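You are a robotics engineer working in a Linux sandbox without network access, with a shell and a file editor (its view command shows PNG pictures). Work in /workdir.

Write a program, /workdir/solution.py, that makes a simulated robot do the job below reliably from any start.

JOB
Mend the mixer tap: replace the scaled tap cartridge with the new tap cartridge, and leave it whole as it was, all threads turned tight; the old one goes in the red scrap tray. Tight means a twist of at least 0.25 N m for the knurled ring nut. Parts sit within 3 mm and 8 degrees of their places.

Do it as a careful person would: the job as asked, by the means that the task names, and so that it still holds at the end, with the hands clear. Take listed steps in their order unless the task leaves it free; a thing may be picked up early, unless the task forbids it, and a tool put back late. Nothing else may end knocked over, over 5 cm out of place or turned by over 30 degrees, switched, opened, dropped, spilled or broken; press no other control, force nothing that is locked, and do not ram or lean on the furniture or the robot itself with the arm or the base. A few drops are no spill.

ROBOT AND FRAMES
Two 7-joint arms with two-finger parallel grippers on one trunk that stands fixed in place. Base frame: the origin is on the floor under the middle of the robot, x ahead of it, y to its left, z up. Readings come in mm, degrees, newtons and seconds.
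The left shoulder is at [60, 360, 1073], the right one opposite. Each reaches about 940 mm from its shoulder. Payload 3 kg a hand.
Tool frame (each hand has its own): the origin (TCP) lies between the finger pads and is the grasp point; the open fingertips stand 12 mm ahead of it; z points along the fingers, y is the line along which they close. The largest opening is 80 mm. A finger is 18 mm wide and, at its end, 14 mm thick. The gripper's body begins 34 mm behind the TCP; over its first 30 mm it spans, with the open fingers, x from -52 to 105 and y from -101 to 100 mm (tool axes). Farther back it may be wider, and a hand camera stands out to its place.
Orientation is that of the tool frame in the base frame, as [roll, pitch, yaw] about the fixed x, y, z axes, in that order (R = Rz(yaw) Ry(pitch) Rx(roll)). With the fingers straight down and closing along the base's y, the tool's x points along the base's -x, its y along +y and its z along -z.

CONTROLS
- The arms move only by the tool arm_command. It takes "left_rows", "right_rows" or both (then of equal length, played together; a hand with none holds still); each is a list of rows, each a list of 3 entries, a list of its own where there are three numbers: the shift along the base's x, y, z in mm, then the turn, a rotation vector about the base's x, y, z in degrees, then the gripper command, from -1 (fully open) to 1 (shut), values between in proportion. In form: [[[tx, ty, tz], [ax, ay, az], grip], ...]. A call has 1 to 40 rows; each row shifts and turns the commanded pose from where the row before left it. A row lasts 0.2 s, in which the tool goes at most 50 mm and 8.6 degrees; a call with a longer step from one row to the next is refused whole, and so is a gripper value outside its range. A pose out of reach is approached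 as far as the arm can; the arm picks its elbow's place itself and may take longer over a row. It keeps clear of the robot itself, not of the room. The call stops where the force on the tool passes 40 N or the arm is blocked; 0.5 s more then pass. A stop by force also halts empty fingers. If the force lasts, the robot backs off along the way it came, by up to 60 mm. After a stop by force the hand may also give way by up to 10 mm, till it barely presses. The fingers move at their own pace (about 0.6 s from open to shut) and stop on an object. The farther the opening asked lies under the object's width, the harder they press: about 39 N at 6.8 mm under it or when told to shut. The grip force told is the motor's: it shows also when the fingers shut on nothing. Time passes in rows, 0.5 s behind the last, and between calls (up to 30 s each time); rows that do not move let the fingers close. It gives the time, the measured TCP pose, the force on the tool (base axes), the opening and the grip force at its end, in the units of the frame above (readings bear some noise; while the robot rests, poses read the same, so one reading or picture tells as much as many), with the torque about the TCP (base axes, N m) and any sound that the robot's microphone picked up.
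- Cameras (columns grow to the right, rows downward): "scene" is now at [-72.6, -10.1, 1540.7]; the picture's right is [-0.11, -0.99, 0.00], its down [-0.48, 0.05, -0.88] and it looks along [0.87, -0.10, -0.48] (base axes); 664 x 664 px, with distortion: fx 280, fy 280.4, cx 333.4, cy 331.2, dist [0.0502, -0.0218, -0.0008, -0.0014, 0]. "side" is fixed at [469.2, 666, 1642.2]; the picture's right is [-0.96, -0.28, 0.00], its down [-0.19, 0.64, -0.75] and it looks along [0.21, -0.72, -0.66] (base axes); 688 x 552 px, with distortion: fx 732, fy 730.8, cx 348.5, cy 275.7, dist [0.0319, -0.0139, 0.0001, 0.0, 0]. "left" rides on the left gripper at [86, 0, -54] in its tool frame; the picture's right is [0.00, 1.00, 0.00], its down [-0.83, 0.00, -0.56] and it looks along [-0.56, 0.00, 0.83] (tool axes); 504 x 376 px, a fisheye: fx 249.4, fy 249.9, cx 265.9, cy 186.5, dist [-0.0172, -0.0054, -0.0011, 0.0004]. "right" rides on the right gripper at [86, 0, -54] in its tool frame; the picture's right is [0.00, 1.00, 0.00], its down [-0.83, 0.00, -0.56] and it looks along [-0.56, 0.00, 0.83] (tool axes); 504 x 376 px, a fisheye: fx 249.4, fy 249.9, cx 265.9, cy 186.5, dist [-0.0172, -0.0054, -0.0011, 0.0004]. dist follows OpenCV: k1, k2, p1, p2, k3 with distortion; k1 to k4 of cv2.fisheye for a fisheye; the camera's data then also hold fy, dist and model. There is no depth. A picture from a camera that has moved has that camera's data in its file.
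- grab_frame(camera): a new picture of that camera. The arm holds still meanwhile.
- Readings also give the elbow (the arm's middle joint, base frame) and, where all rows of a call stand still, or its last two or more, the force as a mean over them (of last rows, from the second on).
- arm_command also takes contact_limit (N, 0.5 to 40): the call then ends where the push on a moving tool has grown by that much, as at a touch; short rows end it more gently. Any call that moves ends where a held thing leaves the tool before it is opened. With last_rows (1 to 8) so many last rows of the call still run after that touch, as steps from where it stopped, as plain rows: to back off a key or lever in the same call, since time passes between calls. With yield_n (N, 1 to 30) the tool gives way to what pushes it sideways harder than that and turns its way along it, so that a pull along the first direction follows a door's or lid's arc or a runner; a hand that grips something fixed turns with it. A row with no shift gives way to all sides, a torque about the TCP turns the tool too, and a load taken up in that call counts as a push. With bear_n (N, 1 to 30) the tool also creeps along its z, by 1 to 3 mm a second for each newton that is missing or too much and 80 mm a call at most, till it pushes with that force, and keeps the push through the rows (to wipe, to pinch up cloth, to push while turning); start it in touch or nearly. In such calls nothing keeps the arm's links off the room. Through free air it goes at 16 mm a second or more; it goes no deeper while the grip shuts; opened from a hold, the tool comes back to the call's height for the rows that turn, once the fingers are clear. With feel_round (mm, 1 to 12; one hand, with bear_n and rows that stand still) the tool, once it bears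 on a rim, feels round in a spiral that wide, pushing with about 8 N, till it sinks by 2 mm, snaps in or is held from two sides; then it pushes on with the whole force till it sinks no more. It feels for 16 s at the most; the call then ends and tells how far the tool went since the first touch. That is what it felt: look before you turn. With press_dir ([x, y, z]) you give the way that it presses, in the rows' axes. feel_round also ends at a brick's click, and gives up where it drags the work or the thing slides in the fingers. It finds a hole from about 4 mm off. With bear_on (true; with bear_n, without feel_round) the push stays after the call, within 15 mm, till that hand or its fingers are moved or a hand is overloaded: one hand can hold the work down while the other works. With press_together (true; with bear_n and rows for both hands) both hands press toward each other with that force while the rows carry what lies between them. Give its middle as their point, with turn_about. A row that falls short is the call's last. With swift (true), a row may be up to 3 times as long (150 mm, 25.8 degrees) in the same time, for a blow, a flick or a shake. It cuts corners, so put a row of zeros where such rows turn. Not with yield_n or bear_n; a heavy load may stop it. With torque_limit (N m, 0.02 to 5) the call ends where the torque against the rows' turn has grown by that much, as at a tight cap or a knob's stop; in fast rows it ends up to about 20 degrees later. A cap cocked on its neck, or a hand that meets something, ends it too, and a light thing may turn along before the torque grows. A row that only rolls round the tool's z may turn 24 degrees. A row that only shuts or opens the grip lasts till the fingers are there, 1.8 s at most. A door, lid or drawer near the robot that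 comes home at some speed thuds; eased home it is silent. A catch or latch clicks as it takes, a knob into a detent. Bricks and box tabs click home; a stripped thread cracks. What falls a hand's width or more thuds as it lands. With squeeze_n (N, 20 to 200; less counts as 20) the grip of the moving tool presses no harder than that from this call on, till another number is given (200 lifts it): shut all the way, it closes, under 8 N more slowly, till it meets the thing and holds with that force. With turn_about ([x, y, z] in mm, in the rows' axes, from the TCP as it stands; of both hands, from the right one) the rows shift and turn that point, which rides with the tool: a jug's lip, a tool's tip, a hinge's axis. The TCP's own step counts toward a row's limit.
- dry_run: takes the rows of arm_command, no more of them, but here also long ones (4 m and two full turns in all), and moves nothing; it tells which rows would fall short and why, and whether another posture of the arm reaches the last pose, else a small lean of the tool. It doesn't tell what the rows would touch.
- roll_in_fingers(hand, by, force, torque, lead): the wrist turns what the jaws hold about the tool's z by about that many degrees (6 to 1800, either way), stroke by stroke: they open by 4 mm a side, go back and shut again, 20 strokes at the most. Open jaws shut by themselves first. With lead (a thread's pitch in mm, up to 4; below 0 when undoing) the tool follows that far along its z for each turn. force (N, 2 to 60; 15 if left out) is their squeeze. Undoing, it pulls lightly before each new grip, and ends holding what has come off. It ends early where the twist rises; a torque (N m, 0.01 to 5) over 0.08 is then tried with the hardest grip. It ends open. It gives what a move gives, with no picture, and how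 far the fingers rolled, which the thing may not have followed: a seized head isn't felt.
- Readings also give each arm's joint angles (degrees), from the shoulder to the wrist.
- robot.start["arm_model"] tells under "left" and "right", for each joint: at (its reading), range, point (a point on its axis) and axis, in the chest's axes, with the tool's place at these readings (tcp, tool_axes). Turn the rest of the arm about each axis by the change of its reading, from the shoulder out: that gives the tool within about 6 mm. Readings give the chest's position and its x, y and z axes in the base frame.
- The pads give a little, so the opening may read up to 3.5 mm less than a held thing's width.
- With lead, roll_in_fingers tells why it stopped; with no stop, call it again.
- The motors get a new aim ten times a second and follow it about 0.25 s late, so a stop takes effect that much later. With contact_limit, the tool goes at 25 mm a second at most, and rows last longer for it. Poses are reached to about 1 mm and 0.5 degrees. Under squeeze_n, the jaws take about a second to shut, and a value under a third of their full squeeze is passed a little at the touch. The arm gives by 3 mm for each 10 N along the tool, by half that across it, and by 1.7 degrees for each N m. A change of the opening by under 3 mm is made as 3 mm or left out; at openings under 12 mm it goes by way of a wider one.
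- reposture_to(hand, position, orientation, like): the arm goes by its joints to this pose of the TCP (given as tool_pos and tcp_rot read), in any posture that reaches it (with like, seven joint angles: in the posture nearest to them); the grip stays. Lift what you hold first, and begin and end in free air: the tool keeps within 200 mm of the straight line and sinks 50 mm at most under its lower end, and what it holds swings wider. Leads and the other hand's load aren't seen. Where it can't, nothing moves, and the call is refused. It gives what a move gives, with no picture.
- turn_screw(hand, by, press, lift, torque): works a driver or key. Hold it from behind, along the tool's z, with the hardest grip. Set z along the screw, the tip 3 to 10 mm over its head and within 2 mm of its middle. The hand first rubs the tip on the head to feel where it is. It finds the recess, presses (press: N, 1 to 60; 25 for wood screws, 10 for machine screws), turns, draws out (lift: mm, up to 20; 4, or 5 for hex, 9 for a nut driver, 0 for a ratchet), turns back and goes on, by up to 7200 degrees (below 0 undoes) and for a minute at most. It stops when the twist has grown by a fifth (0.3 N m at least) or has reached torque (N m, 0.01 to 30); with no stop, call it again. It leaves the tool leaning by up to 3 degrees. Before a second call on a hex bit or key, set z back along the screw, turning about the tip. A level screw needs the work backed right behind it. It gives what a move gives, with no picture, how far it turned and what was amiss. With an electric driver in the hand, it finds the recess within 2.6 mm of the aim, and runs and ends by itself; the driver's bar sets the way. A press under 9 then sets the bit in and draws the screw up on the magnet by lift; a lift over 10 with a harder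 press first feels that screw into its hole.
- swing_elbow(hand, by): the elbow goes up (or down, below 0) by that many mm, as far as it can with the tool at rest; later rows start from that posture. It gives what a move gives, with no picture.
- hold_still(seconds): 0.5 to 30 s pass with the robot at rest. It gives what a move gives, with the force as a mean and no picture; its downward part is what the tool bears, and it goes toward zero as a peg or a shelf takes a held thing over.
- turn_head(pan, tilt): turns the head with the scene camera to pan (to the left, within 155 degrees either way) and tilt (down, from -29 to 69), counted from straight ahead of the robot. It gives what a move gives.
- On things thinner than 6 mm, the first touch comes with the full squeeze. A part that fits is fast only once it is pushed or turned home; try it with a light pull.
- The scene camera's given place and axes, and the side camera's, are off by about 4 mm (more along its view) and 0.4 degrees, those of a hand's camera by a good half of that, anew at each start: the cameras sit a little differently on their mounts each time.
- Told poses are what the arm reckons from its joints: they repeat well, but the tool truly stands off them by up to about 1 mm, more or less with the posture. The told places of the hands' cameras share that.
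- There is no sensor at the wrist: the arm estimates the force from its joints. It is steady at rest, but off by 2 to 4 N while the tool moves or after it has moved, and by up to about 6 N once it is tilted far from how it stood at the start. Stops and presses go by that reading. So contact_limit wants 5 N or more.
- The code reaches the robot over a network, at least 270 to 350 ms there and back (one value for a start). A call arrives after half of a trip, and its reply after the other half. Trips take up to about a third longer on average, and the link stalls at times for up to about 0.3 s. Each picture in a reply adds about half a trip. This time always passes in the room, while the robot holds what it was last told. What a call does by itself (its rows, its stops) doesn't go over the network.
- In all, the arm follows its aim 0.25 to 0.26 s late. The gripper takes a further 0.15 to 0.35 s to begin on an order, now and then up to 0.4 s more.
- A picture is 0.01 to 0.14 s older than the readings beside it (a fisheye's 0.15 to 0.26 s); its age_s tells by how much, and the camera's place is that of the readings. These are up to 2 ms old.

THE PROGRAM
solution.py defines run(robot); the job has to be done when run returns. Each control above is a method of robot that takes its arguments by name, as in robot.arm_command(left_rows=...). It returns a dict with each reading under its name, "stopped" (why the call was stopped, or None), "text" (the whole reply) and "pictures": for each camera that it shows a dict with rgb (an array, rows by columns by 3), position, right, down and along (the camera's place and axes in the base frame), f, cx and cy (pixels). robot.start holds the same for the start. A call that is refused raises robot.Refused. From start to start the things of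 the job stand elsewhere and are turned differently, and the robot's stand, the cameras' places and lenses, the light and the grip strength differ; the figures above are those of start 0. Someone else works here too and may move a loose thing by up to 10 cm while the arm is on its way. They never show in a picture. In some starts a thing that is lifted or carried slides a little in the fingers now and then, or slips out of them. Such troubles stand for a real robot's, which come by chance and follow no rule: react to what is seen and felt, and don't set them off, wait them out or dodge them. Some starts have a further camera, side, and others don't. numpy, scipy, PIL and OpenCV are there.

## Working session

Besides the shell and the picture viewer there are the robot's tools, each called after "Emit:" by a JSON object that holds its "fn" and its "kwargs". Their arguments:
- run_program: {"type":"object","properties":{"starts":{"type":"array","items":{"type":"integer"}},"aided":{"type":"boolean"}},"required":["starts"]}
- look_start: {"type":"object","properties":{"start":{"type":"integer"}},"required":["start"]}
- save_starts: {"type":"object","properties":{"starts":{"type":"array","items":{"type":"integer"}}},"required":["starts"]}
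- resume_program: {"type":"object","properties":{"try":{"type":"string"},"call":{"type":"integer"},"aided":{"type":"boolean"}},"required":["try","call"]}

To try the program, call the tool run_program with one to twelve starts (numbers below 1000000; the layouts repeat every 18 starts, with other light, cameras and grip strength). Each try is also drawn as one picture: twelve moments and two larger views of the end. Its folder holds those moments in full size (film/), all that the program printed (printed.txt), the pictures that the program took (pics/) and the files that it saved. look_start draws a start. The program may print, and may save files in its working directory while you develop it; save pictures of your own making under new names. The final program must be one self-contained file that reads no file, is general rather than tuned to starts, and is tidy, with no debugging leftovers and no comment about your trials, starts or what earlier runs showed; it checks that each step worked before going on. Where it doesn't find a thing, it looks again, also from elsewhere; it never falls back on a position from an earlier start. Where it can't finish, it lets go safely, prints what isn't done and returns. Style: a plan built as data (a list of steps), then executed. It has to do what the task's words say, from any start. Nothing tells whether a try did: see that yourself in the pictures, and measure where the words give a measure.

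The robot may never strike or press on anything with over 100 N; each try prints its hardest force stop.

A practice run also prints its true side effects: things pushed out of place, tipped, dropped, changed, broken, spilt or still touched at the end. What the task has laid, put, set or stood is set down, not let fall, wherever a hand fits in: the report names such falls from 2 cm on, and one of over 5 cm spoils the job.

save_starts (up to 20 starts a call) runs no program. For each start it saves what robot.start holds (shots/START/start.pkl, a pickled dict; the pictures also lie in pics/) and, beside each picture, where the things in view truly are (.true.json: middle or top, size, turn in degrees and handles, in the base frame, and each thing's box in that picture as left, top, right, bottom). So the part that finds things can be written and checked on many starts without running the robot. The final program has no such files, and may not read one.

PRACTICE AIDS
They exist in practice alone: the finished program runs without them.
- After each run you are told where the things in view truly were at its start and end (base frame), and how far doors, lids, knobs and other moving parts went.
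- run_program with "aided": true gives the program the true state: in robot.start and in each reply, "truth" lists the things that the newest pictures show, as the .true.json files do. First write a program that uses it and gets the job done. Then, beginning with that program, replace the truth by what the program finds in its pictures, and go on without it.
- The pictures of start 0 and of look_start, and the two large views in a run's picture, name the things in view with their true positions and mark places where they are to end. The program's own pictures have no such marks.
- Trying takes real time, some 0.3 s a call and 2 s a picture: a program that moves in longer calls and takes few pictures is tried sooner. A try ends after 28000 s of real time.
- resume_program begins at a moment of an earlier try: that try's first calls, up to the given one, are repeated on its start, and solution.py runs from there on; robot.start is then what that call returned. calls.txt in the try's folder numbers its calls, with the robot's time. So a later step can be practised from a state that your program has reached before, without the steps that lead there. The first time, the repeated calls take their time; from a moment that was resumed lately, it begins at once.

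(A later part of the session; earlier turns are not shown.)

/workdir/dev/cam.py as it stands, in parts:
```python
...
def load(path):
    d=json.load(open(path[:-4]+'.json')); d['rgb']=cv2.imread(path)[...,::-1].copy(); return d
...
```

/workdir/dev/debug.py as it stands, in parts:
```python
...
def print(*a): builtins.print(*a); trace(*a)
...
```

Emit:
{"fn": "run_program", "kwargs": {"starts": [10020,10021,10022,10023,10024,10025,10026,10027,10028,10029,10030,10031]}}

```text
start 10020: the program ran to its end; ended at 509 s after 195 calls; force stops 0; side effects: none; picture: runs/038_start10020/film.png
truly, at the start (base frame, mm): new tap cartridge middle [636.0, -75.0, 945.0], turned 163.0 degrees; tap dome middle [648.0, 100.0, 1036.0], turned -90.0 degrees; tap lever middle [648.0, 139.0, 1077.0], turned -90.0 degrees; tray top [606.0, -201.0, 914.0], turned -71.0 degrees
truly, at the end (base frame, mm): new tap cartridge middle [647.0, 100.0, 1041.0], turned -90.0 degrees; tap dome middle [648.0, 100.0, 1036.0], turned -90.0 degrees; tap lever middle [649.0, 139.0, 1077.0], turned -91.0 degrees; scaled tap cartridge middle [607.0, -203.0, 949.0], turned -104.0 degrees; tray top [606.0, -201.0, 914.0], turned -71.0 degrees
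truly, parts that move: top left new kitchen units drawer slides from 0 (shut) to 475 (open) mm: 0 at the start, 0 to 0 on the way, 0 at the end; second left new kitchen units drawer slides from 0 (shut) to 475 (open) mm: 0 at the start, 0 to 0 on the way, 0 at the end; top right new kitchen units drawer slides from 0 (shut) to 475 (open) mm: 0 at the start, 0 to 0 on the way, 0 at the end; second right new kitchen units drawer slides from 0 (shut) to 475 (open) mm: 0 at the start, 0 to 0 on the way, 0 at the end
find the tap and the things around it
measure where the tap stands
pull off the lever
pull off the dome
unscrew the ring nut
put the scaled cartridge into the tray
seat the new cartridge
screw the ring nut tight
  setback: the ring nut is not where it was
push the dome on
push the lever on
clear the hands
The tap is mended.

start 10021: the program ran to its end; ended at 483 s after 183 calls; force stops 0; side effects: none; picture: runs/038_start10021/film.png
truly, at the start (base frame, mm): new tap cartridge middle [685.0, 50.0, 945.0], turned -33.0 degrees; tap dome middle [748.0, 200.0, 1036.0], turned -90.0 degrees; tap lever middle [748.0, 239.0, 1077.0], turned -90.0 degrees; tray top [836.0, -123.0, 914.0], turned -76.0 degrees
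truly, at the end (base frame, mm): new tap cartridge middle [747.0, 200.0, 1041.0], turned -90.0 degrees; tap dome middle [748.0, 200.0, 1036.0], turned -91.0 degrees; tap lever middle [747.0, 239.0, 1077.0], turned -89.0 degrees; scaled tap cartridge middle [808.0, -115.0, 949.0], turned -120.0 degrees; tray top [836.0, -123.0, 914.0], turned -76.0 degrees
truly, parts that move: top left new kitchen units drawer slides from 0 (shut) to 475 (open) mm: 0 at the start, 0 to 0 on the way, 0 at the end; second left new kitchen units drawer slides from 0 (shut) to 475 (open) mm: 0 at the start, 0 to 0 on the way, 0 at the end; top right new kitchen units drawer slides from 0 (shut) to 475 (open) mm: 0 at the start, 0 to 0 on the way, 0 at the end; second right new kitchen units drawer slides from 0 (shut) to 475 (open) mm: 0 at the start, 0 to 0 on the way, 0 at the end
find the tap and the things around it
measure where the tap stands
pull off the lever
pull off the dome
unscrew the ring nut
put the scaled cartridge into the tray
seat the new cartridge
screw the ring nut tight
push the dome on
push the lever on
clear the hands
The tap is mended.

start 10022: the program ran to its end; ended at 525 s after 195 calls; force stops 0; side effects: none; picture: runs/038_start10022/film.png
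truly, at the start (base frame, mm): new tap cartridge middle [631.0, -121.0, 945.0], turned 48.0 degrees; tap dome middle [648.0, 100.0, 1036.0], turned -90.0 degrees; tap lever middle [648.0, 140.0, 1077.0], turned -90.0 degrees; tray top [684.0, -265.0, 914.0], turned -108.0 degrees
truly, at the end (base frame, mm): new tap cartridge middle [647.0, 100.0, 1041.0], turned -89.0 degrees; tap dome middle [648.0, 100.0, 1036.0], turned -90.0 degrees; tap lever middle [648.0, 140.0, 1077.0], turned -89.0 degrees; scaled tap cartridge middle [684.0, -267.0, 949.0], turned -90.0 degrees; tray top [684.0, -265.0, 914.0], turned -108.0 degrees
truly, parts that move: top left new kitchen units drawer slides from 0 (shut) to 475 (open) mm: 0 at the start, 0 to 0 on the way, 0 at the end; second left new kitchen units drawer slides from 0 (shut) to 475 (open) mm: 0 at the start, 0 to 0 on the way, 0 at the end; top right new kitchen units drawer slides from 0 (shut) to 475 (open) mm: 0 at the start, 0 to 0 on the way, 0 at the end; second right new kitchen units drawer slides from 0 (shut) to 475 (open) mm: 0 at the start, 0 to 0 on the way, 0 at the end
find the tap and the things around it
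measure where the tap stands
pull off the lever
pull off the dome
unscrew the ring nut
put the scaled cartridge into the tray
seat the new cartridge
  setback: the key of the new cartridge is on another side
screw the ring nut tight
push the dome on
push the lever on
clear the hands
The tap is mended.

start 10023: the program ran to its end; ended at 540 s after 209 calls; force stops 0; side effects: none; picture: runs/038_start10023/film.png
truly, at the start (base frame, mm): new tap cartridge middle [587.0, 27.0, 945.0], turned -55.0 degrees; tap dome middle [698.0, 200.0, 1036.0], turned -90.0 degrees; tap lever middle [698.0, 239.0, 1077.0], turned -90.0 degrees; tray top [729.0, -13.0, 914.0], turned -67.0 degrees; red scrap tray middle [729.0, -13.0, 922.0], turned -67.0 degrees
truly, at the end (base frame, mm): new tap cartridge middle [697.0, 200.0, 1041.0], turned -92.0 degrees; tap dome middle [698.0, 200.0, 1036.0], turned -85.0 degrees; tap lever middle [699.0, 239.0, 1077.0], turned -91.0 degrees; scaled tap cartridge middle [727.0, -11.0, 949.0], turned -90.0 degrees; tray top [729.0, -13.0, 914.0], turned -67.0 degrees
truly, parts that move: top left new kitchen units drawer slides from 0 (shut) to 475 (open) mm: 0 at the start, 0 to 0 on the way, 0 at the end; second left new kitchen units drawer slides from 0 (shut) to 475 (open) mm: 0 at the start, 0 to 0 on the way, 0 at the end; top right new kitchen units drawer slides from 0 (shut) to 475 (open) mm: 0 at the start, 0 to 0 on the way, 0 at the end
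find the tap and the things around it
measure where the tap stands
pull off the lever
pull off the dome
unscrew the ring nut
put the scaled cartridge into the tray
seat the new cartridge
screw the ring nut tight
push the dome on
push the lever on
  setback: the lever slipped
  setback: the lever slipped
clear the hands
The tap is mended.

start 10024: the program ran to its end; ended at 530 s after 207 calls; force stops 0; side effects: none; picture: runs/038_start10024/film.png
truly, at the start (base frame, mm): new tap cartridge middle [782.0, 35.0, 945.0], turned 82.0 degrees; tap dome middle [748.0, 200.0, 1036.0], turned -90.0 degrees; tap lever middle [748.0, 239.0, 1077.0], turned -90.0 degrees; tray top [780.0, -152.0, 914.0], turned -100.0 degrees; red scrap tray middle [780.0, -152.0, 922.0], turned -100.0 degrees
truly, at the end (base frame, mm): new tap cartridge middle [747.0, 199.0, 1041.0], turned -90.0 degrees; tap dome middle [748.0, 200.0, 1036.0], turned -90.0 degrees; tap lever middle [748.0, 239.0, 1077.0], turned -89.0 degrees; scaled tap cartridge middle [757.0, -136.0, 949.0], turned -30.0 degrees; tray top [780.0, -152.0, 914.0], turned -100.0 degrees
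truly, parts that move: top left new kitchen units drawer slides from 0 (shut) to 475 (open) mm: 0 at the start, 0 to 0 on the way, 0 at the end; second left new kitchen units drawer slides from 0 (shut) to 475 (open) mm: 0 at the start, 0 to 0 on the way, 0 at the end; top right new kitchen units drawer slides from 0 (shut) to 475 (open) mm: 0 at the start, 0 to 0 on the way, 0 at the end; second right new kitchen units drawer slides from 0 (shut) to 475 (open) mm: 0 at the start, 0 to 0 on the way, 0 at the end
find the tap and the things around it
measure where the tap stands
pull off the lever
pull off the dome
unscrew the ring nut
put the scaled cartridge into the tray
seat the new cartridge
  setback: the key of the new cartridge is on another side
screw the ring nut tight
push the dome on
push the lever on
  setback: the lever is not where it was
clear the hands
The tap is mended.

start 10025: the program ran to its end; ended at 503 s after 193 calls; force stops 0; side effects: none; picture: runs/038_start10025/film.png
truly, at the start (base frame, mm): new tap cartridge middle [790.0, 185.0, 945.0], turned -56.0 degrees; tap dome middle [698.0, 150.0, 1036.0], turned -90.0 degrees; tap lever middle [698.0, 189.0, 1077.0], turned -90.0 degrees; tray top [679.0, -119.0, 914.0], turned 19.0 degrees; red scrap tray middle [679.0, -119.0, 922.0], turned 19.0 degrees
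truly, at the end (base frame, mm): new tap cartridge middle [697.0, 149.0, 1041.0], turned -90.0 degrees; tap dome middle [698.0, 150.0, 1036.0], turned -89.0 degrees; tap lever middle [698.0, 189.0, 1077.0], turned -89.0 degrees; scaled tap cartridge middle [680.0, -120.0, 949.0], turned -135.0 degrees; tray top [679.0, -119.0, 914.0], turned 19.0 degrees
truly, parts that move: top left new kitchen units drawer slides from 0 (shut) to 475 (open) mm: 0 at the start, 0 to 0 on the way, 0 at the end; second left new kitchen units drawer slides from 0 (shut) to 475 (open) mm: 0 at the start, 0 to 0 on the way, 0 at the end; top right new kitchen units drawer slides from 0 (shut) to 475 (open) mm: 0 at the start, 0 to 0 on the way, 0 at the end; second right new kitchen units drawer slides from 0 (shut) to 475 (open) mm: 0 at the start, 0 to 0 on the way, 0 at the end
find the tap and the things around it
measure where the tap stands
pull off the lever
pull off the dome
unscrew the ring nut
put the scaled cartridge into the tray
seat the new cartridge
screw the ring nut tight
push the dome on
push the lever on
clear the hands
The tap is mended.

start 10026: the program ran to its end; ended at 595 s after 222 calls; force stops 0; side effects: none; picture: runs/038_start10026/film.png
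truly, at the start (base frame, mm): new tap cartridge middle [621.0, 25.0, 945.0], turned -126.0 degrees; tap dome middle [698.0, 150.0, 1036.0], turned -90.0 degrees; tap lever middle [698.0, 189.0, 1077.0], turned -90.0 degrees; tray top [622.0, -149.0, 914.0], turned -79.0 degrees; red scrap tray middle [622.0, -149.0, 922.0], turned -79.0 degrees
truly, at the end (base frame, mm): new tap cartridge middle [697.0, 150.0, 1041.0], turned -87.0 degrees; tap dome middle [698.0, 150.0, 1036.0], turned -90.0 degrees; tap lever middle [698.0, 189.0, 1077.0], turned -90.0 degrees; scaled tap cartridge middle [620.0, -148.0, 949.0], turned -89.0 degrees; tray top [622.0, -149.0, 914.0], turned -79.0 degrees
truly, parts that move: top left new kitchen units drawer slides from 0 (shut) to 475 (open) mm: 0 at the start, 0 to 0 on the way, 0 at the end; second left new kitchen units drawer slides from 0 (shut) to 475 (open) mm: 0 at the start, 0 to 0 on the way, 0 at the end; top right new kitchen units drawer slides from 0 (shut) to 475 (open) mm: 0 at the start, 0 to 0 on the way, 0 at the end; second right new kitchen units drawer slides from 0 (shut) to 475 (open) mm: 0 at the start, 0 to 0 on the way, 0 at the end; third left new kitchen units drawer slides from 0 (shut) to 475 (open) mm: 0 at the start, 0 to 0 on the way, 0 at the end
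find the tap and the things around it
measure where the tap stands
pull off the lever
pull off the dome
unscrew the ring nut
put the scaled cartridge into the tray
seat the new cartridge
screw the ring nut tight
  setback: the ring nut slipped
push the dome on
push the lever on
clear the hands
The tap is mended.

start 10027: the program ran to its end; ended at 509 s after 193 calls; force stops 0; side effects: none; picture: runs/038_start10027/film.png
truly, at the start (base frame, mm): new tap cartridge middle [727.0, 3.0, 945.0], turned 156.0 degrees; tap dome middle [748.0, 150.0, 1036.0], turned -90.0 degrees; tap lever middle [748.0, 189.0, 1077.0], turned -90.0 degrees; tray top [778.0, -201.0, 914.0], turned -125.0 degrees
truly, at the end (base frame, mm): new tap cartridge middle [747.0, 149.0, 1041.0], turned -91.0 degrees; tap dome middle [748.0, 150.0, 1036.0], turned -90.0 degrees; tap lever middle [748.0, 189.0, 1077.0], turned -89.0 degrees; scaled tap cartridge middle [757.0, -187.0, 949.0], turned -30.0 degrees; tray top [778.0, -201.0, 914.0], turned -125.0 degrees
truly, parts that move: top left new kitchen units drawer slides from 0 (shut) to 475 (open) mm: 0 at the start, 0 to 0 on the way, 0 at the end; second left new kitchen units drawer slides from 0 (shut) to 475 (open) mm: 0 at the start, 0 to 0 on the way, 0 at the end; top right new kitchen units drawer slides from 0 (shut) to 475 (open) mm: 0 at the start, 0 to 0 on the way, 0 at the end; second right new kitchen units drawer slides from 0 (shut) to 475 (open) mm: 0 at the start, 0 to 0 on the way, 0 at the end
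find the tap and the things around it
measure where the tap stands
pull off the lever
pull off the dome
unscrew the ring nut
put the scaled cartridge into the tray
seat the new cartridge
  setback: the new cartridge slipped
screw the ring nut tight
push the dome on
push the lever on
clear the hands
The tap is mended.

start 10028: the program ran to its end; ended at 485 s after 188 calls; force stops 0; side effects: none; picture: runs/038_start10028/film.png
truly, at the start (base frame, mm): new tap cartridge middle [486.0, 403.0, 945.0], turned 83.0 degrees; tap dome middle [387.0, 529.0, 1036.0], turned -45.0 degrees; tap lever middle [360.0, 557.0, 1077.0], turned -45.0 degrees; tray top [638.0, 284.0, 914.0], turned -29.0 degrees; tap leaflet middle [600.0, 687.0, 1043.0], turned -35.0 degrees
truly, at the end (base frame, mm): new tap cartridge middle [387.0, 528.0, 1041.0], turned -43.0 degrees; tap dome middle [387.0, 529.0, 1036.0], turned -44.0 degrees; tap lever middle [359.0, 556.0, 1077.0], turned -44.0 degrees; scaled tap cartridge middle [636.0, 284.0, 949.0], turned -45.0 degrees; tray top [638.0, 284.0, 914.0], turned -29.0 degrees
truly, parts that move: top left new kitchen units drawer slides from 0 (shut) to 475 (open) mm: 0 at the start, 0 to 0 on the way, 0 at the end; second left new kitchen units drawer slides from 0 (shut) to 475 (open) mm: 0 at the start, 0 to 0 on the way, 0 at the end; top right new kitchen units drawer slides from 0 (shut) to 475 (open) mm: 0 at the start, 0 to 0 on the way, 0 at the end; second right new kitchen units drawer slides from 0 (shut) to 475 (open) mm: 0 at the start, 0 to 0 on the way, 0 at the end
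find the tap and the things around it
measure where the tap stands
pull off the lever
pull off the dome
unscrew the ring nut
put the scaled cartridge into the tray
seat the new cartridge
  setback: the key of the new cartridge is on another side
screw the ring nut tight
push the dome on
push the lever on
clear the hands
The tap is mended.

start 10029: the program ran to its end; ended at 488 s after 182 calls; force stops 0; side effects: none; picture: runs/038_start10029/film.png
truly, at the start (base frame, mm): new tap cartridge middle [580.0, -25.0, 945.0], turned -76.0 degrees; tap dome middle [698.0, 100.0, 1036.0], turned -90.0 degrees; tap lever middle [698.0, 139.0, 1077.0], turned -90.0 degrees; tray top [762.0, -166.0, 914.0], turned -87.0 degrees; red scrap tray middle [762.0, -166.0, 922.0], turned -87.0 degrees
truly, at the end (base frame, mm): new tap cartridge middle [697.0, 100.0, 1041.0], turned -89.0 degrees; tap dome middle [698.0, 100.0, 1036.0], turned -90.0 degrees; tap lever middle [698.0, 139.0, 1077.0], turned -90.0 degrees; scaled tap cartridge middle [763.0, -165.0, 949.0], turned -90.0 degrees; tray top [762.0, -166.0, 914.0], turned -87.0 degrees
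truly, parts that move: top left new kitchen units drawer slides from 0 (shut) to 475 (open) mm: 0 at the start, 0 to 0 on the way, 0 at the end; second left new kitchen units drawer slides from 0 (shut) to 475 (open) mm: 0 at the start, 0 to 0 on the way, 0 at the end; third left new kitchen units drawer slides from 0 (shut) to 475 (open) mm: 0 at the start, 0 to 0 on the way, 0 at the end; top right new kitchen units drawer slides from 0 (shut) to 475 (open) mm: 0 at the start, 0 to 0 on the way, 0 at the end; second right new kitchen units drawer slides from 0 (shut) to 475 (open) mm: 0 at the start, 0 to 0 on the way, 0 at the end
find the tap and the things around it
measure where the tap stands
pull off the lever
pull off the dome
unscrew the ring nut
put the scaled cartridge into the tray
seat the new cartridge
screw the ring nut tight
push the dome on
push the lever on
clear the hands
The tap is mended.

start 10030: the program ran to its end; ended at 483 s after 182 calls; force stops 0; side effects: none; picture: runs/038_start10030/film.png
truly, at the start (base frame, mm): new tap cartridge middle [522.0, -117.0, 945.0], turned -145.0 degrees; tap dome middle [648.0, 50.0, 1036.0], turned -90.0 degrees; tap lever middle [648.0, 89.0, 1077.0], turned -90.0 degrees; tray top [657.0, -194.0, 914.0], turned -113.0 degrees; red scrap tray middle [657.0, -194.0, 922.0], turned -113.0 degrees
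truly, at the end (base frame, mm): new tap cartridge middle [647.0, 50.0, 1041.0], turned -88.0 degrees; tap dome middle [648.0, 50.0, 1036.0], turned -97.0 degrees; tap lever middle [647.0, 89.0, 1077.0], turned -88.0 degrees; scaled tap cartridge middle [657.0, -195.0, 949.0], turned -120.0 degrees; tray top [657.0, -194.0, 914.0], turned -113.0 degrees
truly, parts that move: top left new kitchen units drawer slides from 0 (shut) to 475 (open) mm: 0 at the start, 0 to 0 on the way, 0 at the end; second left new kitchen units drawer slides from 0 (shut) to 475 (open) mm: 0 at the start, 0 to 0 on the way, 0 at the end; third left new kitchen units drawer slides from 0 (shut) to 475 (open) mm: 0 at the start, 0 to 0 on the way, 0 at the end; top right new kitchen units drawer slides from 0 (shut) to 475 (open) mm: 0 at the start, 0 to 0 on the way, 0 at the end
find the tap and the things around it
measure where the tap stands
pull off the lever
pull off the dome
unscrew the ring nut
put the scaled cartridge into the tray
seat the new cartridge
screw the ring nut tight
push the dome on
push the lever on
clear the hands
The tap is mended.

start 10031: the program ran to its end; ended at 519 s after 198 calls; force stops 0; side effects: none; picture: runs/038_start10031/film.png
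truly, at the start (base frame, mm): new tap cartridge middle [728.0, -123.0, 945.0], turned -166.0 degrees; tap dome middle [648.0, 50.0, 1036.0], turned -90.0 degrees; tap lever middle [648.0, 89.0, 1077.0], turned -90.0 degrees; tray top [679.0, -265.0, 914.0], turned -90.0 degrees
truly, at the end (base frame, mm): new tap cartridge middle [647.0, 49.0, 1041.0], turned -90.0 degrees; tap dome middle [648.0, 50.0, 1036.0], turned -89.0 degrees; tap lever middle [649.0, 89.0, 1077.0], turned -91.0 degrees; scaled tap cartridge middle [680.0, -264.0, 949.0], turned -119.0 degrees; tray top [679.0, -265.0, 914.0], turned -90.0 degrees
truly, parts that move: top left new kitchen units drawer slides from 0 (shut) to 475 (open) mm: 0 at the start, 0 to 0 on the way, 0 at the end; second left new kitchen units drawer slides from 0 (shut) to 475 (open) mm: 0 at the start, 0 to 0 on the way, 0 at the end; top right new kitchen units drawer slides from 0 (shut) to 475 (open) mm: 0 at the start, 0 to 0 on the way, 0 at the end; second right new kitchen units drawer slides from 0 (shut) to 475 (open) mm: 0 at the start, 0 to 0 on the way, 0 at the end
find the tap and the things around it
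measure where the tap stands
pull off the lever
pull off the dome
unscrew the ring nut
put the scaled cartridge into the tray
seat the new cartridge
screw the ring nut tight
push the dome on
push the lever on
clear the hands
The tap is mended.
```

View /workdir/runs/038_start10023/film.png

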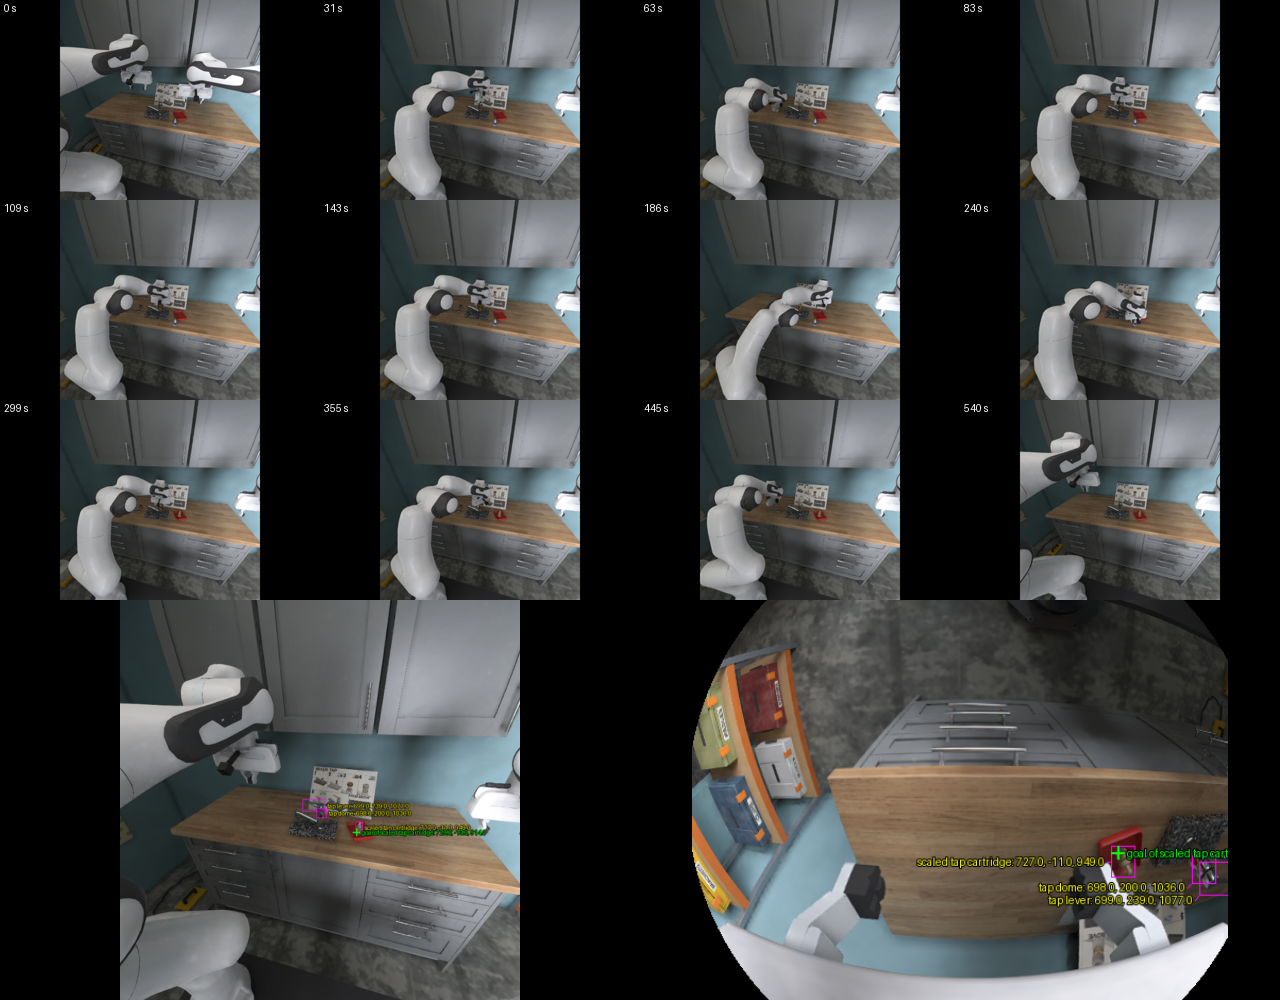

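```bash
cd /workdir; md5sum solution.py runs/038_start10031/solution.py; cp solution.py dev/final_038.py; grep -n -i -E "open\(|pickle|truth|debug|trace|import |start [0-9]|trial|earlier run|practice" solution.py; sed -n 1,24p solution.py; wc -l solution.py
```

```text
f085a9002796fe75a460758364267dcc  solution.py
f085a9002796fe75a460758364267dcc  runs/038_start10031/solution.py
7:import contextlib
8:import functools
9:import itertools
10:from dataclasses import dataclass, replace
12:import cv2
13:import numpy as np
14:from scipy.spatial.transform import Rotation
"""Mend a mixer tap: swap its scaled cartridge for the new one.

The job is the list PLAN at the end of this file. Things are found by fitting their shapes to the
hand cameras' pictures; each step checks its result by touch or by sight before the next begins.
Lengths are in mm, angles in degrees, and a pose is a 4 x 4 matrix in the base frame.
"""
import contextlib
import functools
import itertools
from dataclasses import dataclass, replace

import cv2
import numpy as np
from scipy.spatial.transform import Rotation


class GiveUp(Exception):
    """The job cannot go on."""


class Setback(Exception):
    """An attempt went wrong; looking again and starting it afresh may help."""


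2009 solution.py
```

Emit:
{"fn": "run_program", "kwargs": {"starts": [20004,20005,20006,20007,20008,20009,20010,20011,20012,20013,20014,20015]}}

```text
start 20004: the program ran to its end; ended at 530 s after 197 calls; force stops 0; side effects: none; picture: runs/039_start20004/film.png
truly, at the start (base frame, mm): new tap cartridge middle [657.0, -48.0, 945.0], turned -9.0 degrees; tap dome middle [698.0, 100.0, 1036.0], turned -90.0 degrees; tap lever middle [698.0, 139.0, 1077.0], turned -90.0 degrees; tray top [808.0, -236.0, 914.0], turned -99.0 degrees
truly, at the end (base frame, mm): new tap cartridge middle [697.0, 99.0, 1041.0], turned -91.0 degrees; tap dome middle [698.0, 100.0, 1036.0], turned -90.0 degrees; tap lever middle [698.0, 139.0, 1077.0], turned -90.0 degrees; scaled tap cartridge middle [808.0, -238.0, 949.0], turned -90.0 degrees; tray top [808.0, -236.0, 914.0], turned -99.0 degrees
truly, parts that move: top left new kitchen units drawer slides from 0 (shut) to 475 (open) mm: 0 at the start, 0 to 0 on the way, 0 at the end; second left new kitchen units drawer slides from 0 (shut) to 475 (open) mm: 0 at the start, 0 to 0 on the way, 0 at the end; top right new kitchen units drawer slides from 0 (shut) to 475 (open) mm: 0 at the start, 0 to 0 on the way, 0 at the end; second right new kitchen units drawer slides from 0 (shut) to 475 (open) mm: 0 at the start, 0 to 0 on the way, 0 at the end; third left new kitchen units drawer slides from 0 (shut) to 475 (open) mm: 0 at the start, 0 to 0 on the way, 0 at the end
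find the tap and the things around it
measure where the tap stands
pull off the lever
pull off the dome
unscrew the ring nut
  setback: the ring nut slipped
put the scaled cartridge into the tray
seat the new cartridge
screw the ring nut tight
push the dome on
push the lever on
clear the hands
The tap is mended.

start 20005: the program ran to its end; ended at 533 s after 195 calls; force stops 0; side effects: none; picture: runs/039_start20005/film.png
truly, at the start (base frame, mm): new tap cartridge middle [650.0, -46.0, 945.0], turned 78.0 degrees; tap dome middle [698.0, 100.0, 1036.0], turned -90.0 degrees; tap lever middle [698.0, 139.0, 1077.0], turned -90.0 degrees; tray top [783.0, -155.0, 914.0], turned -2.0 degrees
truly, at the end (base frame, mm): new tap cartridge middle [697.0, 99.0, 1041.0], turned -89.0 degrees; tap dome middle [698.0, 100.0, 1036.0], turned -99.0 degrees; tap lever middle [697.0, 139.0, 1077.0], turned -89.0 degrees; scaled tap cartridge middle [782.0, -155.0, 949.0], turned -90.0 degrees; tray top [783.0, -155.0, 914.0], turned -2.0 degrees
truly, parts that move: top left new kitchen units drawer slides from 0 (shut) to 475 (open) mm: 0 at the start, 0 to 0 on the way, 0 at the end; second left new kitchen units drawer slides from 0 (shut) to 475 (open) mm: 0 at the start, 0 to 0 on the way, 0 at the end; top right new kitchen units drawer slides from 0 (shut) to 475 (open) mm: 0 at the start, 0 to 0 on the way, 0 at the end; second right new kitchen units drawer slides from 0 (shut) to 475 (open) mm: 0 at the start, 0 to 0 on the way, 0 at the end
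find the tap and the things around it
measure where the tap stands
pull off the lever
pull off the dome
unscrew the ring nut
  setback: the ring nut slipped
put the scaled cartridge into the tray
seat the new cartridge
screw the ring nut tight
push the dome on
push the lever on
  setback: the lever is not where it was
clear the hands
The tap is mended.

start 20006: the program ran to its end; ended at 539 s after 204 calls; force stops 0; side effects: none; picture: runs/039_start20006/film.png
truly, at the start (base frame, mm): new tap cartridge middle [729.0, -100.0, 945.0], turned 99.0 degrees; tap dome middle [698.0, 100.0, 1036.0], turned -90.0 degrees; tap lever middle [698.0, 140.0, 1077.0], turned -90.0 degrees; tray top [778.0, -247.0, 914.0], turned -122.0 degrees
truly, at the end (base frame, mm): new tap cartridge middle [697.0, 100.0, 1041.0], turned -92.0 degrees; tap dome middle [698.0, 100.0, 1036.0], turned -90.0 degrees; tap lever middle [699.0, 139.0, 1077.0], turned -92.0 degrees; scaled tap cartridge middle [774.0, -250.0, 949.0], turned -60.0 degrees; tray top [778.0, -247.0, 914.0], turned -122.0 degrees
truly, parts that move: top left new kitchen units drawer slides from 0 (shut) to 475 (open) mm: 0 at the start, 0 to 0 on the way, 0 at the end; second left new kitchen units drawer slides from 0 (shut) to 475 (open) mm: 0 at the start, 0 to 0 on the way, 0 at the end; top right new kitchen units drawer slides from 0 (shut) to 475 (open) mm: 0 at the start, 0 to 0 on the way, 0 at the end; second right new kitchen units drawer slides from 0 (shut) to 475 (open) mm: 0 at the start, 0 to 0 on the way, 0 at the end
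find the tap and the things around it
measure where the tap stands
pull off the lever
pull off the dome
unscrew the ring nut
put the scaled cartridge into the tray
  setback: the scaled cartridge slipped
  setback: the scaled cartridge slipped
seat the new cartridge
  setback: the key of the new cartridge is on another side
  setback: the key of the new cartridge is on another side
  setback: the key of the new cartridge is on another side
screw the ring nut tight
push the dome on
push the lever on
clear the hands
The tap is mended.

start 20007: the program ran to its end; ended at 469 s after 179 calls; force stops 0; side effects: none; picture: runs/039_start20007/film.png
truly, at the start (base frame, mm): new tap cartridge middle [650.0, 5.0, 945.0], turned -117.0 degrees; tap dome middle [648.0, 150.0, 1036.0], turned -90.0 degrees; tap lever middle [648.0, 189.0, 1077.0], turned -90.0 degrees; tray top [637.0, -191.0, 914.0], turned -5.0 degrees
truly, at the end (base frame, mm): new tap cartridge middle [647.0, 150.0, 1041.0], turned -91.0 degrees; tap dome middle [648.0, 150.0, 1036.0], turned -90.0 degrees; tap lever middle [648.0, 189.0, 1077.0], turned -89.0 degrees; scaled tap cartridge middle [638.0, -194.0, 949.0], turned -14.0 degrees; tray top [637.0, -191.0, 914.0], turned -5.0 degrees
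truly, parts that move: top left new kitchen units drawer slides from 0 (shut) to 475 (open) mm: 0 at the start, 0 to 0 on the way, 0 at the end; second left new kitchen units drawer slides from 0 (shut) to 475 (open) mm: 0 at the start, 0 to 0 on the way, 0 at the end; top right new kitchen units drawer slides from 0 (shut) to 475 (open) mm: 0 at the start, 0 to 0 on the way, 0 at the end; second right new kitchen units drawer slides from 0 (shut) to 475 (open) mm: 0 at the start, 0 to 0 on the way, 0 at the end
find the tap and the things around it
measure where the tap stands
pull off the lever
pull off the dome
unscrew the ring nut
put the scaled cartridge into the tray
seat the new cartridge
screw the ring nut tight
push the dome on
push the lever on
clear the hands
The tap is mended.

start 20008: the program ran to its end; ended at 490 s after 183 calls; force stops 0; side effects: none; picture: runs/039_start20008/film.png
truly, at the start (base frame, mm): new tap cartridge middle [522.0, 143.0, 945.0], turned 116.0 degrees; tap dome middle [648.0, 150.0, 1036.0], turned -90.0 degrees; tap lever middle [648.0, 189.0, 1077.0], turned -90.0 degrees; tray top [614.0, -97.0, 914.0], turned 173.0 degrees; red scrap tray middle [614.0, -97.0, 922.0], turned 173.0 degrees
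truly, at the end (base frame, mm): new tap cartridge middle [647.0, 149.0, 1041.0], turned -90.0 degrees; tap dome middle [648.0, 150.0, 1036.0], turned -90.0 degrees; tap lever middle [647.0, 189.0, 1077.0], turned -89.0 degrees; scaled tap cartridge middle [613.0, -97.0, 949.0], turned -90.0 degrees; tray top [614.0, -97.0, 914.0], turned 173.0 degrees
truly, parts that move: top left new kitchen units drawer slides from 0 (shut) to 475 (open) mm: 0 at the start, 0 to 0 on the way, 0 at the end; second left new kitchen units drawer slides from 0 (shut) to 475 (open) mm: 0 at the start, 0 to 0 on the way, 0 at the end; top right new kitchen units drawer slides from 0 (shut) to 475 (open) mm: 0 at the start, 0 to 0 on the way, 0 at the end
find the tap and the things around it
measure where the tap stands
pull off the lever
pull off the dome
unscrew the ring nut
put the scaled cartridge into the tray
seat the new cartridge
screw the ring nut tight
push the dome on
push the lever on
clear the hands
The tap is mended.

start 20009: the program ran to its end; ended at 471 s after 179 calls; force stops 0; side effects: none; picture: runs/039_start20009/film.png
truly, at the start (base frame, mm): new tap cartridge middle [554.0, 98.0, 945.0], turned -66.0 degrees; tap dome middle [648.0, 150.0, 1036.0], turned -90.0 degrees; tap lever middle [648.0, 189.0, 1077.0], turned -90.0 degrees; tray top [651.0, -53.0, 914.0], turned -86.0 degrees; red scrap tray middle [651.0, -53.0, 922.0], turned -86.0 degrees
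truly, at the end (base frame, mm): new tap cartridge middle [647.0, 150.0, 1041.0], turned -88.0 degrees; tap dome middle [648.0, 150.0, 1036.0], turned -90.0 degrees; tap lever middle [647.0, 189.0, 1077.0], turned -89.0 degrees; scaled tap cartridge middle [650.0, -53.0, 949.0], turned -90.0 degrees; tray top [651.0, -53.0, 914.0], turned -86.0 degrees
truly, parts that move: top left new kitchen units drawer slides from 0 (shut) to 475 (open) mm: 0 at the start, 0 to 0 on the way, 0 at the end; second left new kitchen units drawer slides from 0 (shut) to 475 (open) mm: 0 at the start, 0 to 0 on the way, 0 at the end; top right new kitchen units drawer slides from 0 (shut) to 475 (open) mm: 0 at the start, 0 to 0 on the way, 0 at the end
find the tap and the things around it
measure where the tap stands
pull off the lever
pull off the dome
unscrew the ring nut
put the scaled cartridge into the tray
seat the new cartridge
screw the ring nut tight
push the dome on
push the lever on
clear the hands
The tap is mended.

start 20010: the program ran to its end; ended at 539 s after 202 calls; force stops 0; side effects: none; picture: runs/039_start20010/film.png
truly, at the start (base frame, mm): new tap cartridge middle [636.0, -75.0, 945.0], turned 163.0 degrees; tap dome middle [648.0, 100.0, 1036.0], turned -90.0 degrees; tap lever middle [648.0, 139.0, 1077.0], turned -90.0 degrees; tray top [606.0, -201.0, 914.0], turned -71.0 degrees; red scrap tray middle [606.0, -201.0, 922.0], turned -71.0 degrees
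truly, at the end (base frame, mm): new tap cartridge middle [647.0, 99.0, 1041.0], turned -89.0 degrees; tap dome middle [648.0, 100.0, 1036.0], turned -90.0 degrees; tap lever middle [648.0, 139.0, 1077.0], turned -90.0 degrees; scaled tap cartridge middle [606.0, -203.0, 949.0], turned -105.0 degrees; tray top [606.0, -201.0, 914.0], turned -71.0 degrees
truly, parts that move: top left new kitchen units drawer slides from 0 (shut) to 475 (open) mm: 0 at the start, 0 to 0 on the way, 0 at the end; second left new kitchen units drawer slides from 0 (shut) to 475 (open) mm: 0 at the start, 0 to 0 on the way, 0 at the end; top right new kitchen units drawer slides from 0 (shut) to 475 (open) mm: 0 at the start, 0 to 0 on the way, 0 at the end; second right new kitchen units drawer slides from 0 (shut) to 475 (open) mm: 0 at the start, 0 to 0 on the way, 0 at the end
find the tap and the things around it
measure where the tap stands
pull off the lever
pull off the dome
unscrew the ring nut
put the scaled cartridge into the tray
seat the new cartridge
screw the ring nut tight
push the dome on
push the lever on
  setback: the lever is not where it was
clear the hands
The tap is mended.

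start 20011: the program ran to its end; ended at 478 s after 187 calls; force stops 0; side effects: none; picture: runs/039_start20011/film.png
truly, at the start (base frame, mm): new tap cartridge middle [685.0, 50.0, 945.0], turned -33.0 degrees; tap dome middle [748.0, 200.0, 1036.0], turned -90.0 degrees; tap lever middle [748.0, 239.0, 1077.0], turned -90.0 degrees; tray top [836.0, -123.0, 914.0], turned -76.0 degrees
truly, at the end (base frame, mm): new tap cartridge middle [747.0, 200.0, 1041.0], turned -88.0 degrees; tap dome middle [748.0, 200.0, 1036.0], turned -90.0 degrees; tap lever middle [747.0, 239.0, 1077.0], turned -89.0 degrees; scaled tap cartridge middle [810.0, -117.0, 949.0], turned -15.0 degrees; tray top [836.0, -123.0, 914.0], turned -76.0 degrees
truly, parts that move: top left new kitchen units drawer slides from 0 (shut) to 475 (open) mm: 0 at the start, 0 to 0 on the way, 0 at the end; second left new kitchen units drawer slides from 0 (shut) to 475 (open) mm: 0 at the start, 0 to 0 on the way, 0 at the end; top right new kitchen units drawer slides from 0 (shut) to 475 (open) mm: 0 at the start, 0 to 0 on the way, 0 at the end; second right new kitchen units drawer slides from 0 (shut) to 475 (open) mm: 0 at the start, 0 to 0 on the way, 0 at the end
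find the tap and the things around it
measure where the tap stands
pull off the lever
pull off the dome
unscrew the ring nut
put the scaled cartridge into the tray
seat the new cartridge
screw the ring nut tight
push the dome on
push the lever on
clear the hands
The tap is mended.

start 20012: the program ran to its end; ended at 572 s after 207 calls; force stops 0; side effects: none; picture: runs/039_start20012/film.png
truly, at the start (base frame, mm): new tap cartridge middle [631.0, -121.0, 945.0], turned 48.0 degrees; tap dome middle [648.0, 100.0, 1036.0], turned -90.0 degrees; tap lever middle [648.0, 140.0, 1077.0], turned -90.0 degrees; tray top [684.0, -265.0, 914.0], turned -108.0 degrees; red scrap tray middle [684.0, -265.0, 922.0], turned -108.0 degrees
truly, at the end (base frame, mm): new tap cartridge middle [647.0, 100.0, 1041.0], turned -89.0 degrees; tap dome middle [648.0, 100.0, 1036.0], turned -98.0 degrees; tap lever middle [648.0, 140.0, 1077.0], turned -90.0 degrees; scaled tap cartridge middle [686.0, -267.0, 933.0], turned 75.0 degrees; tray top [684.0, -265.0, 914.0], turned -108.0 degrees
truly, parts that move: top left new kitchen units drawer slides from 0 (shut) to 475 (open) mm: 0 at the start, 0 to 0 on the way, 0 at the end; second left new kitchen units drawer slides from 0 (shut) to 475 (open) mm: 0 at the start, 0 to 0 on the way, 0 at the end; top right new kitchen units drawer slides from 0 (shut) to 475 (open) mm: 0 at the start, 0 to 0 on the way, 0 at the end; second right new kitchen units drawer slides from 0 (shut) to 475 (open) mm: 0 at the start, 0 to 0 on the way, 0 at the end
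find the tap and the things around it
measure where the tap stands
pull off the lever
pull off the dome
unscrew the ring nut
put the scaled cartridge into the tray
  setback: the scaled cartridge slipped
seat the new cartridge
screw the ring nut tight
push the dome on
push the lever on
clear the hands
The tap is mended.

start 20013: the program ran to its end; ended at 498 s after 196 calls; force stops 0; side effects: none; picture: runs/039_start20013/film.png
truly, at the start (base frame, mm): new tap cartridge middle [587.0, 27.0, 945.0], turned -55.0 degrees; tap dome middle [698.0, 200.0, 1036.0], turned -90.0 degrees; tap lever middle [698.0, 240.0, 1077.0], turned -90.0 degrees; tray top [729.0, -12.0, 914.0], turned -67.0 degrees
truly, at the end (base frame, mm): new tap cartridge middle [697.0, 200.0, 1041.0], turned -90.0 degrees; tap dome middle [698.0, 200.0, 1036.0], turned -90.0 degrees; tap lever middle [698.0, 240.0, 1077.0], turned -90.0 degrees; scaled tap cartridge middle [729.0, -13.0, 949.0], turned -90.0 degrees; tray top [729.0, -12.0, 914.0], turned -67.0 degrees
truly, parts that move: top left new kitchen units drawer slides from 0 (shut) to 475 (open) mm: 0 at the start, 0 to 0 on the way, 0 at the end; second left new kitchen units drawer slides from 0 (shut) to 475 (open) mm: 0 at the start, 0 to 0 on the way, 0 at the end; top right new kitchen units drawer slides from 0 (shut) to 475 (open) mm: 0 at the start, 0 to 0 on the way, 0 at the end
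find the tap and the things around it
measure where the tap stands
pull off the lever
pull off the dome
unscrew the ring nut
put the scaled cartridge into the tray
seat the new cartridge
screw the ring nut tight
push the dome on
push the lever on
  setback: the lever slipped
clear the hands
The tap is mended.

start 20014: the program ran to its end; ended at 505 s after 195 calls; force stops 0; side effects: none; picture: runs/039_start20014/film.png
truly, at the start (base frame, mm): new tap cartridge middle [782.0, 35.0, 945.0], turned 82.0 degrees; tap dome middle [748.0, 200.0, 1036.0], turned -90.0 degrees; tap lever middle [748.0, 240.0, 1077.0], turned -90.0 degrees; tray top [780.0, -152.0, 914.0], turned -100.0 degrees; red scrap tray middle [780.0, -152.0, 922.0], turned -100.0 degrees
truly, at the end (base frame, mm): new tap cartridge middle [747.0, 200.0, 1041.0], turned -91.0 degrees; tap dome middle [748.0, 200.0, 1036.0], turned -90.0 degrees; tap lever middle [747.0, 239.0, 1078.0], turned -89.0 degrees; scaled tap cartridge middle [759.0, -136.0, 949.0], turned -30.0 degrees; tray top [780.0, -152.0, 914.0], turned -100.0 degrees
truly, parts that move: top left new kitchen units drawer slides from 0 (shut) to 475 (open) mm: 0 at the start, 0 to 0 on the way, 0 at the end; second left new kitchen units drawer slides from 0 (shut) to 475 (open) mm: 0 at the start, 0 to 0 on the way, 0 at the end; top right new kitchen units drawer slides from 0 (shut) to 475 (open) mm: 0 at the start, 0 to 0 on the way, 0 at the end; second right new kitchen units drawer slides from 0 (shut) to 475 (open) mm: 0 at the start, 0 to 0 on the way, 0 at the end
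find the tap and the things around it
measure where the tap stands
pull off the lever
pull off the dome
unscrew the ring nut
put the scaled cartridge into the tray
seat the new cartridge
screw the ring nut tight
push the dome on
push the lever on
clear the hands
The tap is mended.

start 20015: the program ran to its end; ended at 518 s after 202 calls; force stops 0; side effects: none; picture: runs/039_start20015/film.png
truly, at the start (base frame, mm): new tap cartridge middle [790.0, 185.0, 945.0], turned -56.0 degrees; tap dome middle [698.0, 150.0, 1036.0], turned -90.0 degrees; tap lever middle [698.0, 189.0, 1077.0], turned -90.0 degrees; tray top [679.0, -119.0, 914.0], turned 19.0 degrees; red scrap tray middle [679.0, -119.0, 922.0], turned 19.0 degrees
truly, at the end (base frame, mm): new tap cartridge middle [697.0, 149.0, 1041.0], turned -90.0 degrees; tap dome middle [698.0, 150.0, 1036.0], turned -90.0 degrees; tap lever middle [698.0, 189.0, 1077.0], turned -90.0 degrees; scaled tap cartridge middle [680.0, -118.0, 949.0], turned -135.0 degrees; tray top [679.0, -119.0, 914.0], turned 19.0 degrees
truly, parts that move: top left new kitchen units drawer slides from 0 (shut) to 475 (open) mm: 0 at the start, 0 to 0 on the way, 0 at the end; second left new kitchen units drawer slides from 0 (shut) to 475 (open) mm: 0 at the start, 0 to 0 on the way, 0 at the end; top right new kitchen units drawer slides from 0 (shut) to 475 (open) mm: 0 at the start, 0 to 0 on the way, 0 at the end; second right new kitchen units drawer slides from 0 (shut) to 475 (open) mm: 0 at the start, 0 to 0 on the way, 0 at the end
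find the tap and the things around it
measure where the tap stands
pull off the lever
pull off the dome
unscrew the ring nut
put the scaled cartridge into the tray
seat the new cartridge
screw the ring nut tight
push the dome on
push the lever on
clear the hands
The tap is mended.
```

```bash
cd /workdir; md5sum solution.py runs/039_start20015/solution.py dev/final_038.py
for s in 20012 20006; do echo "== $s"; grep -n hold_still runs/039_start$s/calls.txt; python3 - <<E
import json,glob,os
for f in sorted(glob.glob('/workdir/runs/039_start$s/pics/*.json')):
    n=os.path.basename(f)
    if n.startswith('000') or 'true' in n: continue
    print(n[:-5], [round(v) for v in json.load(open(f))['position']], end=' | ')
print()
E
done; grep -c slipped runs/038_*/printed.txt runs/039_*/printed.txt | grep -v ':0'; grep -c "not where" runs/038_*/printed.txt runs/039_*/printed.txt | grep -v ':0'; grep -c "key of" runs/038_*/printed.txt runs/039_*/printed.txt | grep -v ':0'
```

```text
f085a9002796fe75a460758364267dcc  solution.py
f085a9002796fe75a460758364267dcc  runs/039_start20015/solution.py
f085a9002796fe75a460758364267dcc  dev/final_038.py
== 20012
79:79 226.2 s hold_still
004_left [648, 186, 1180] | 014_left [644, 186, 1181] | 016_left [559, 100, 1180] | 019_left [604, 27, 1180] | 033_left [656, 441, 1029] | 047_left [697, 341, 1033] | 090_left [578, 478, 1028] | 093_left [525, -223, 1036] | 096_left [642, -106, 1036] | 107_right [660, -104, 1134] | 111_left [574, -69, 1058] | 115_left [745, -48, 1057] | 119_right [646, -169, 1027] | 124_right [588, -241, 1017] | 129_right [625, -207, 1061] | 132_right [728, -341, 1062] | 134_right [672, -197, 1075] | 139_left [544, -121, 1075] | 142_left [711, -148, 1060] | 148_left [574, 58, 1192] | 164_left [580, 474, 1027] | 168_left [561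, 100, 1157] | 211_left [698, 340, 1036] | 217_left [562, 100, 1166] | 231_left [655, 441, 1030] | 236_left [648, 186, 1168] | 
== 20006
77:77 223.2 s hold_still
79:79 228.4 s hold_still
004_left [699, 185, 1176] | 014_left [696, 185, 1180] | 016_left [610, 100, 1179] | 019_left [653, 26, 1180] | 032_left [693, 440, 1030] | 045_left [643, 538, 1032] | 087_left [556, -96, 1026] | 089_left [653, -121, 1064] | 093_left [753, -232, 1151] | 108_right [616, 53, 1169] | 110_right [700, -289, 1052] | 115_right [696, -291, 1072] | 117_right [656, -140, 1072] | 119_right [791, -159, 1070] | 123_left [637, -42, 1037] | 132_left [624, -85, 1035] | 134_left [656, -100, 1060] | 137_left [813, -35, 1061] | 139_left [732, 27, 1060] | 146_left [623, 55, 1191] | 161_left [556, -96, 1027] | 166_left [612, 97, 1158] | 208_left [643, 538, 1034] | 214_left [612, 97, 1166] | 228_left [699, 440, 1029] | 232_left [697, 184, 1167] | 
runs/038_start10023/printed.txt:2
runs/038_start10026/printed.txt:1
runs/038_start10027/printed.txt:1
runs/039_start20004/printed.txt:1
runs/039_start20005/printed.txt:1
runs/039_start20006/printed.txt:2
runs/039_start20012/printed.txt:1
runs/039_start20013/printed.txt:1
runs/038_start10020/printed.txt:1
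runs/038_start10024/printed.txt:1
runs/039_start20005/printed.txt:1
runs/039_start20010/printed.txt:1
runs/038_start10022/printed.txt:1
runs/038_start10024/printed.txt:1
runs/038_start10028/printed.txt:1
runs/039_start20006/printed.txt:3
```

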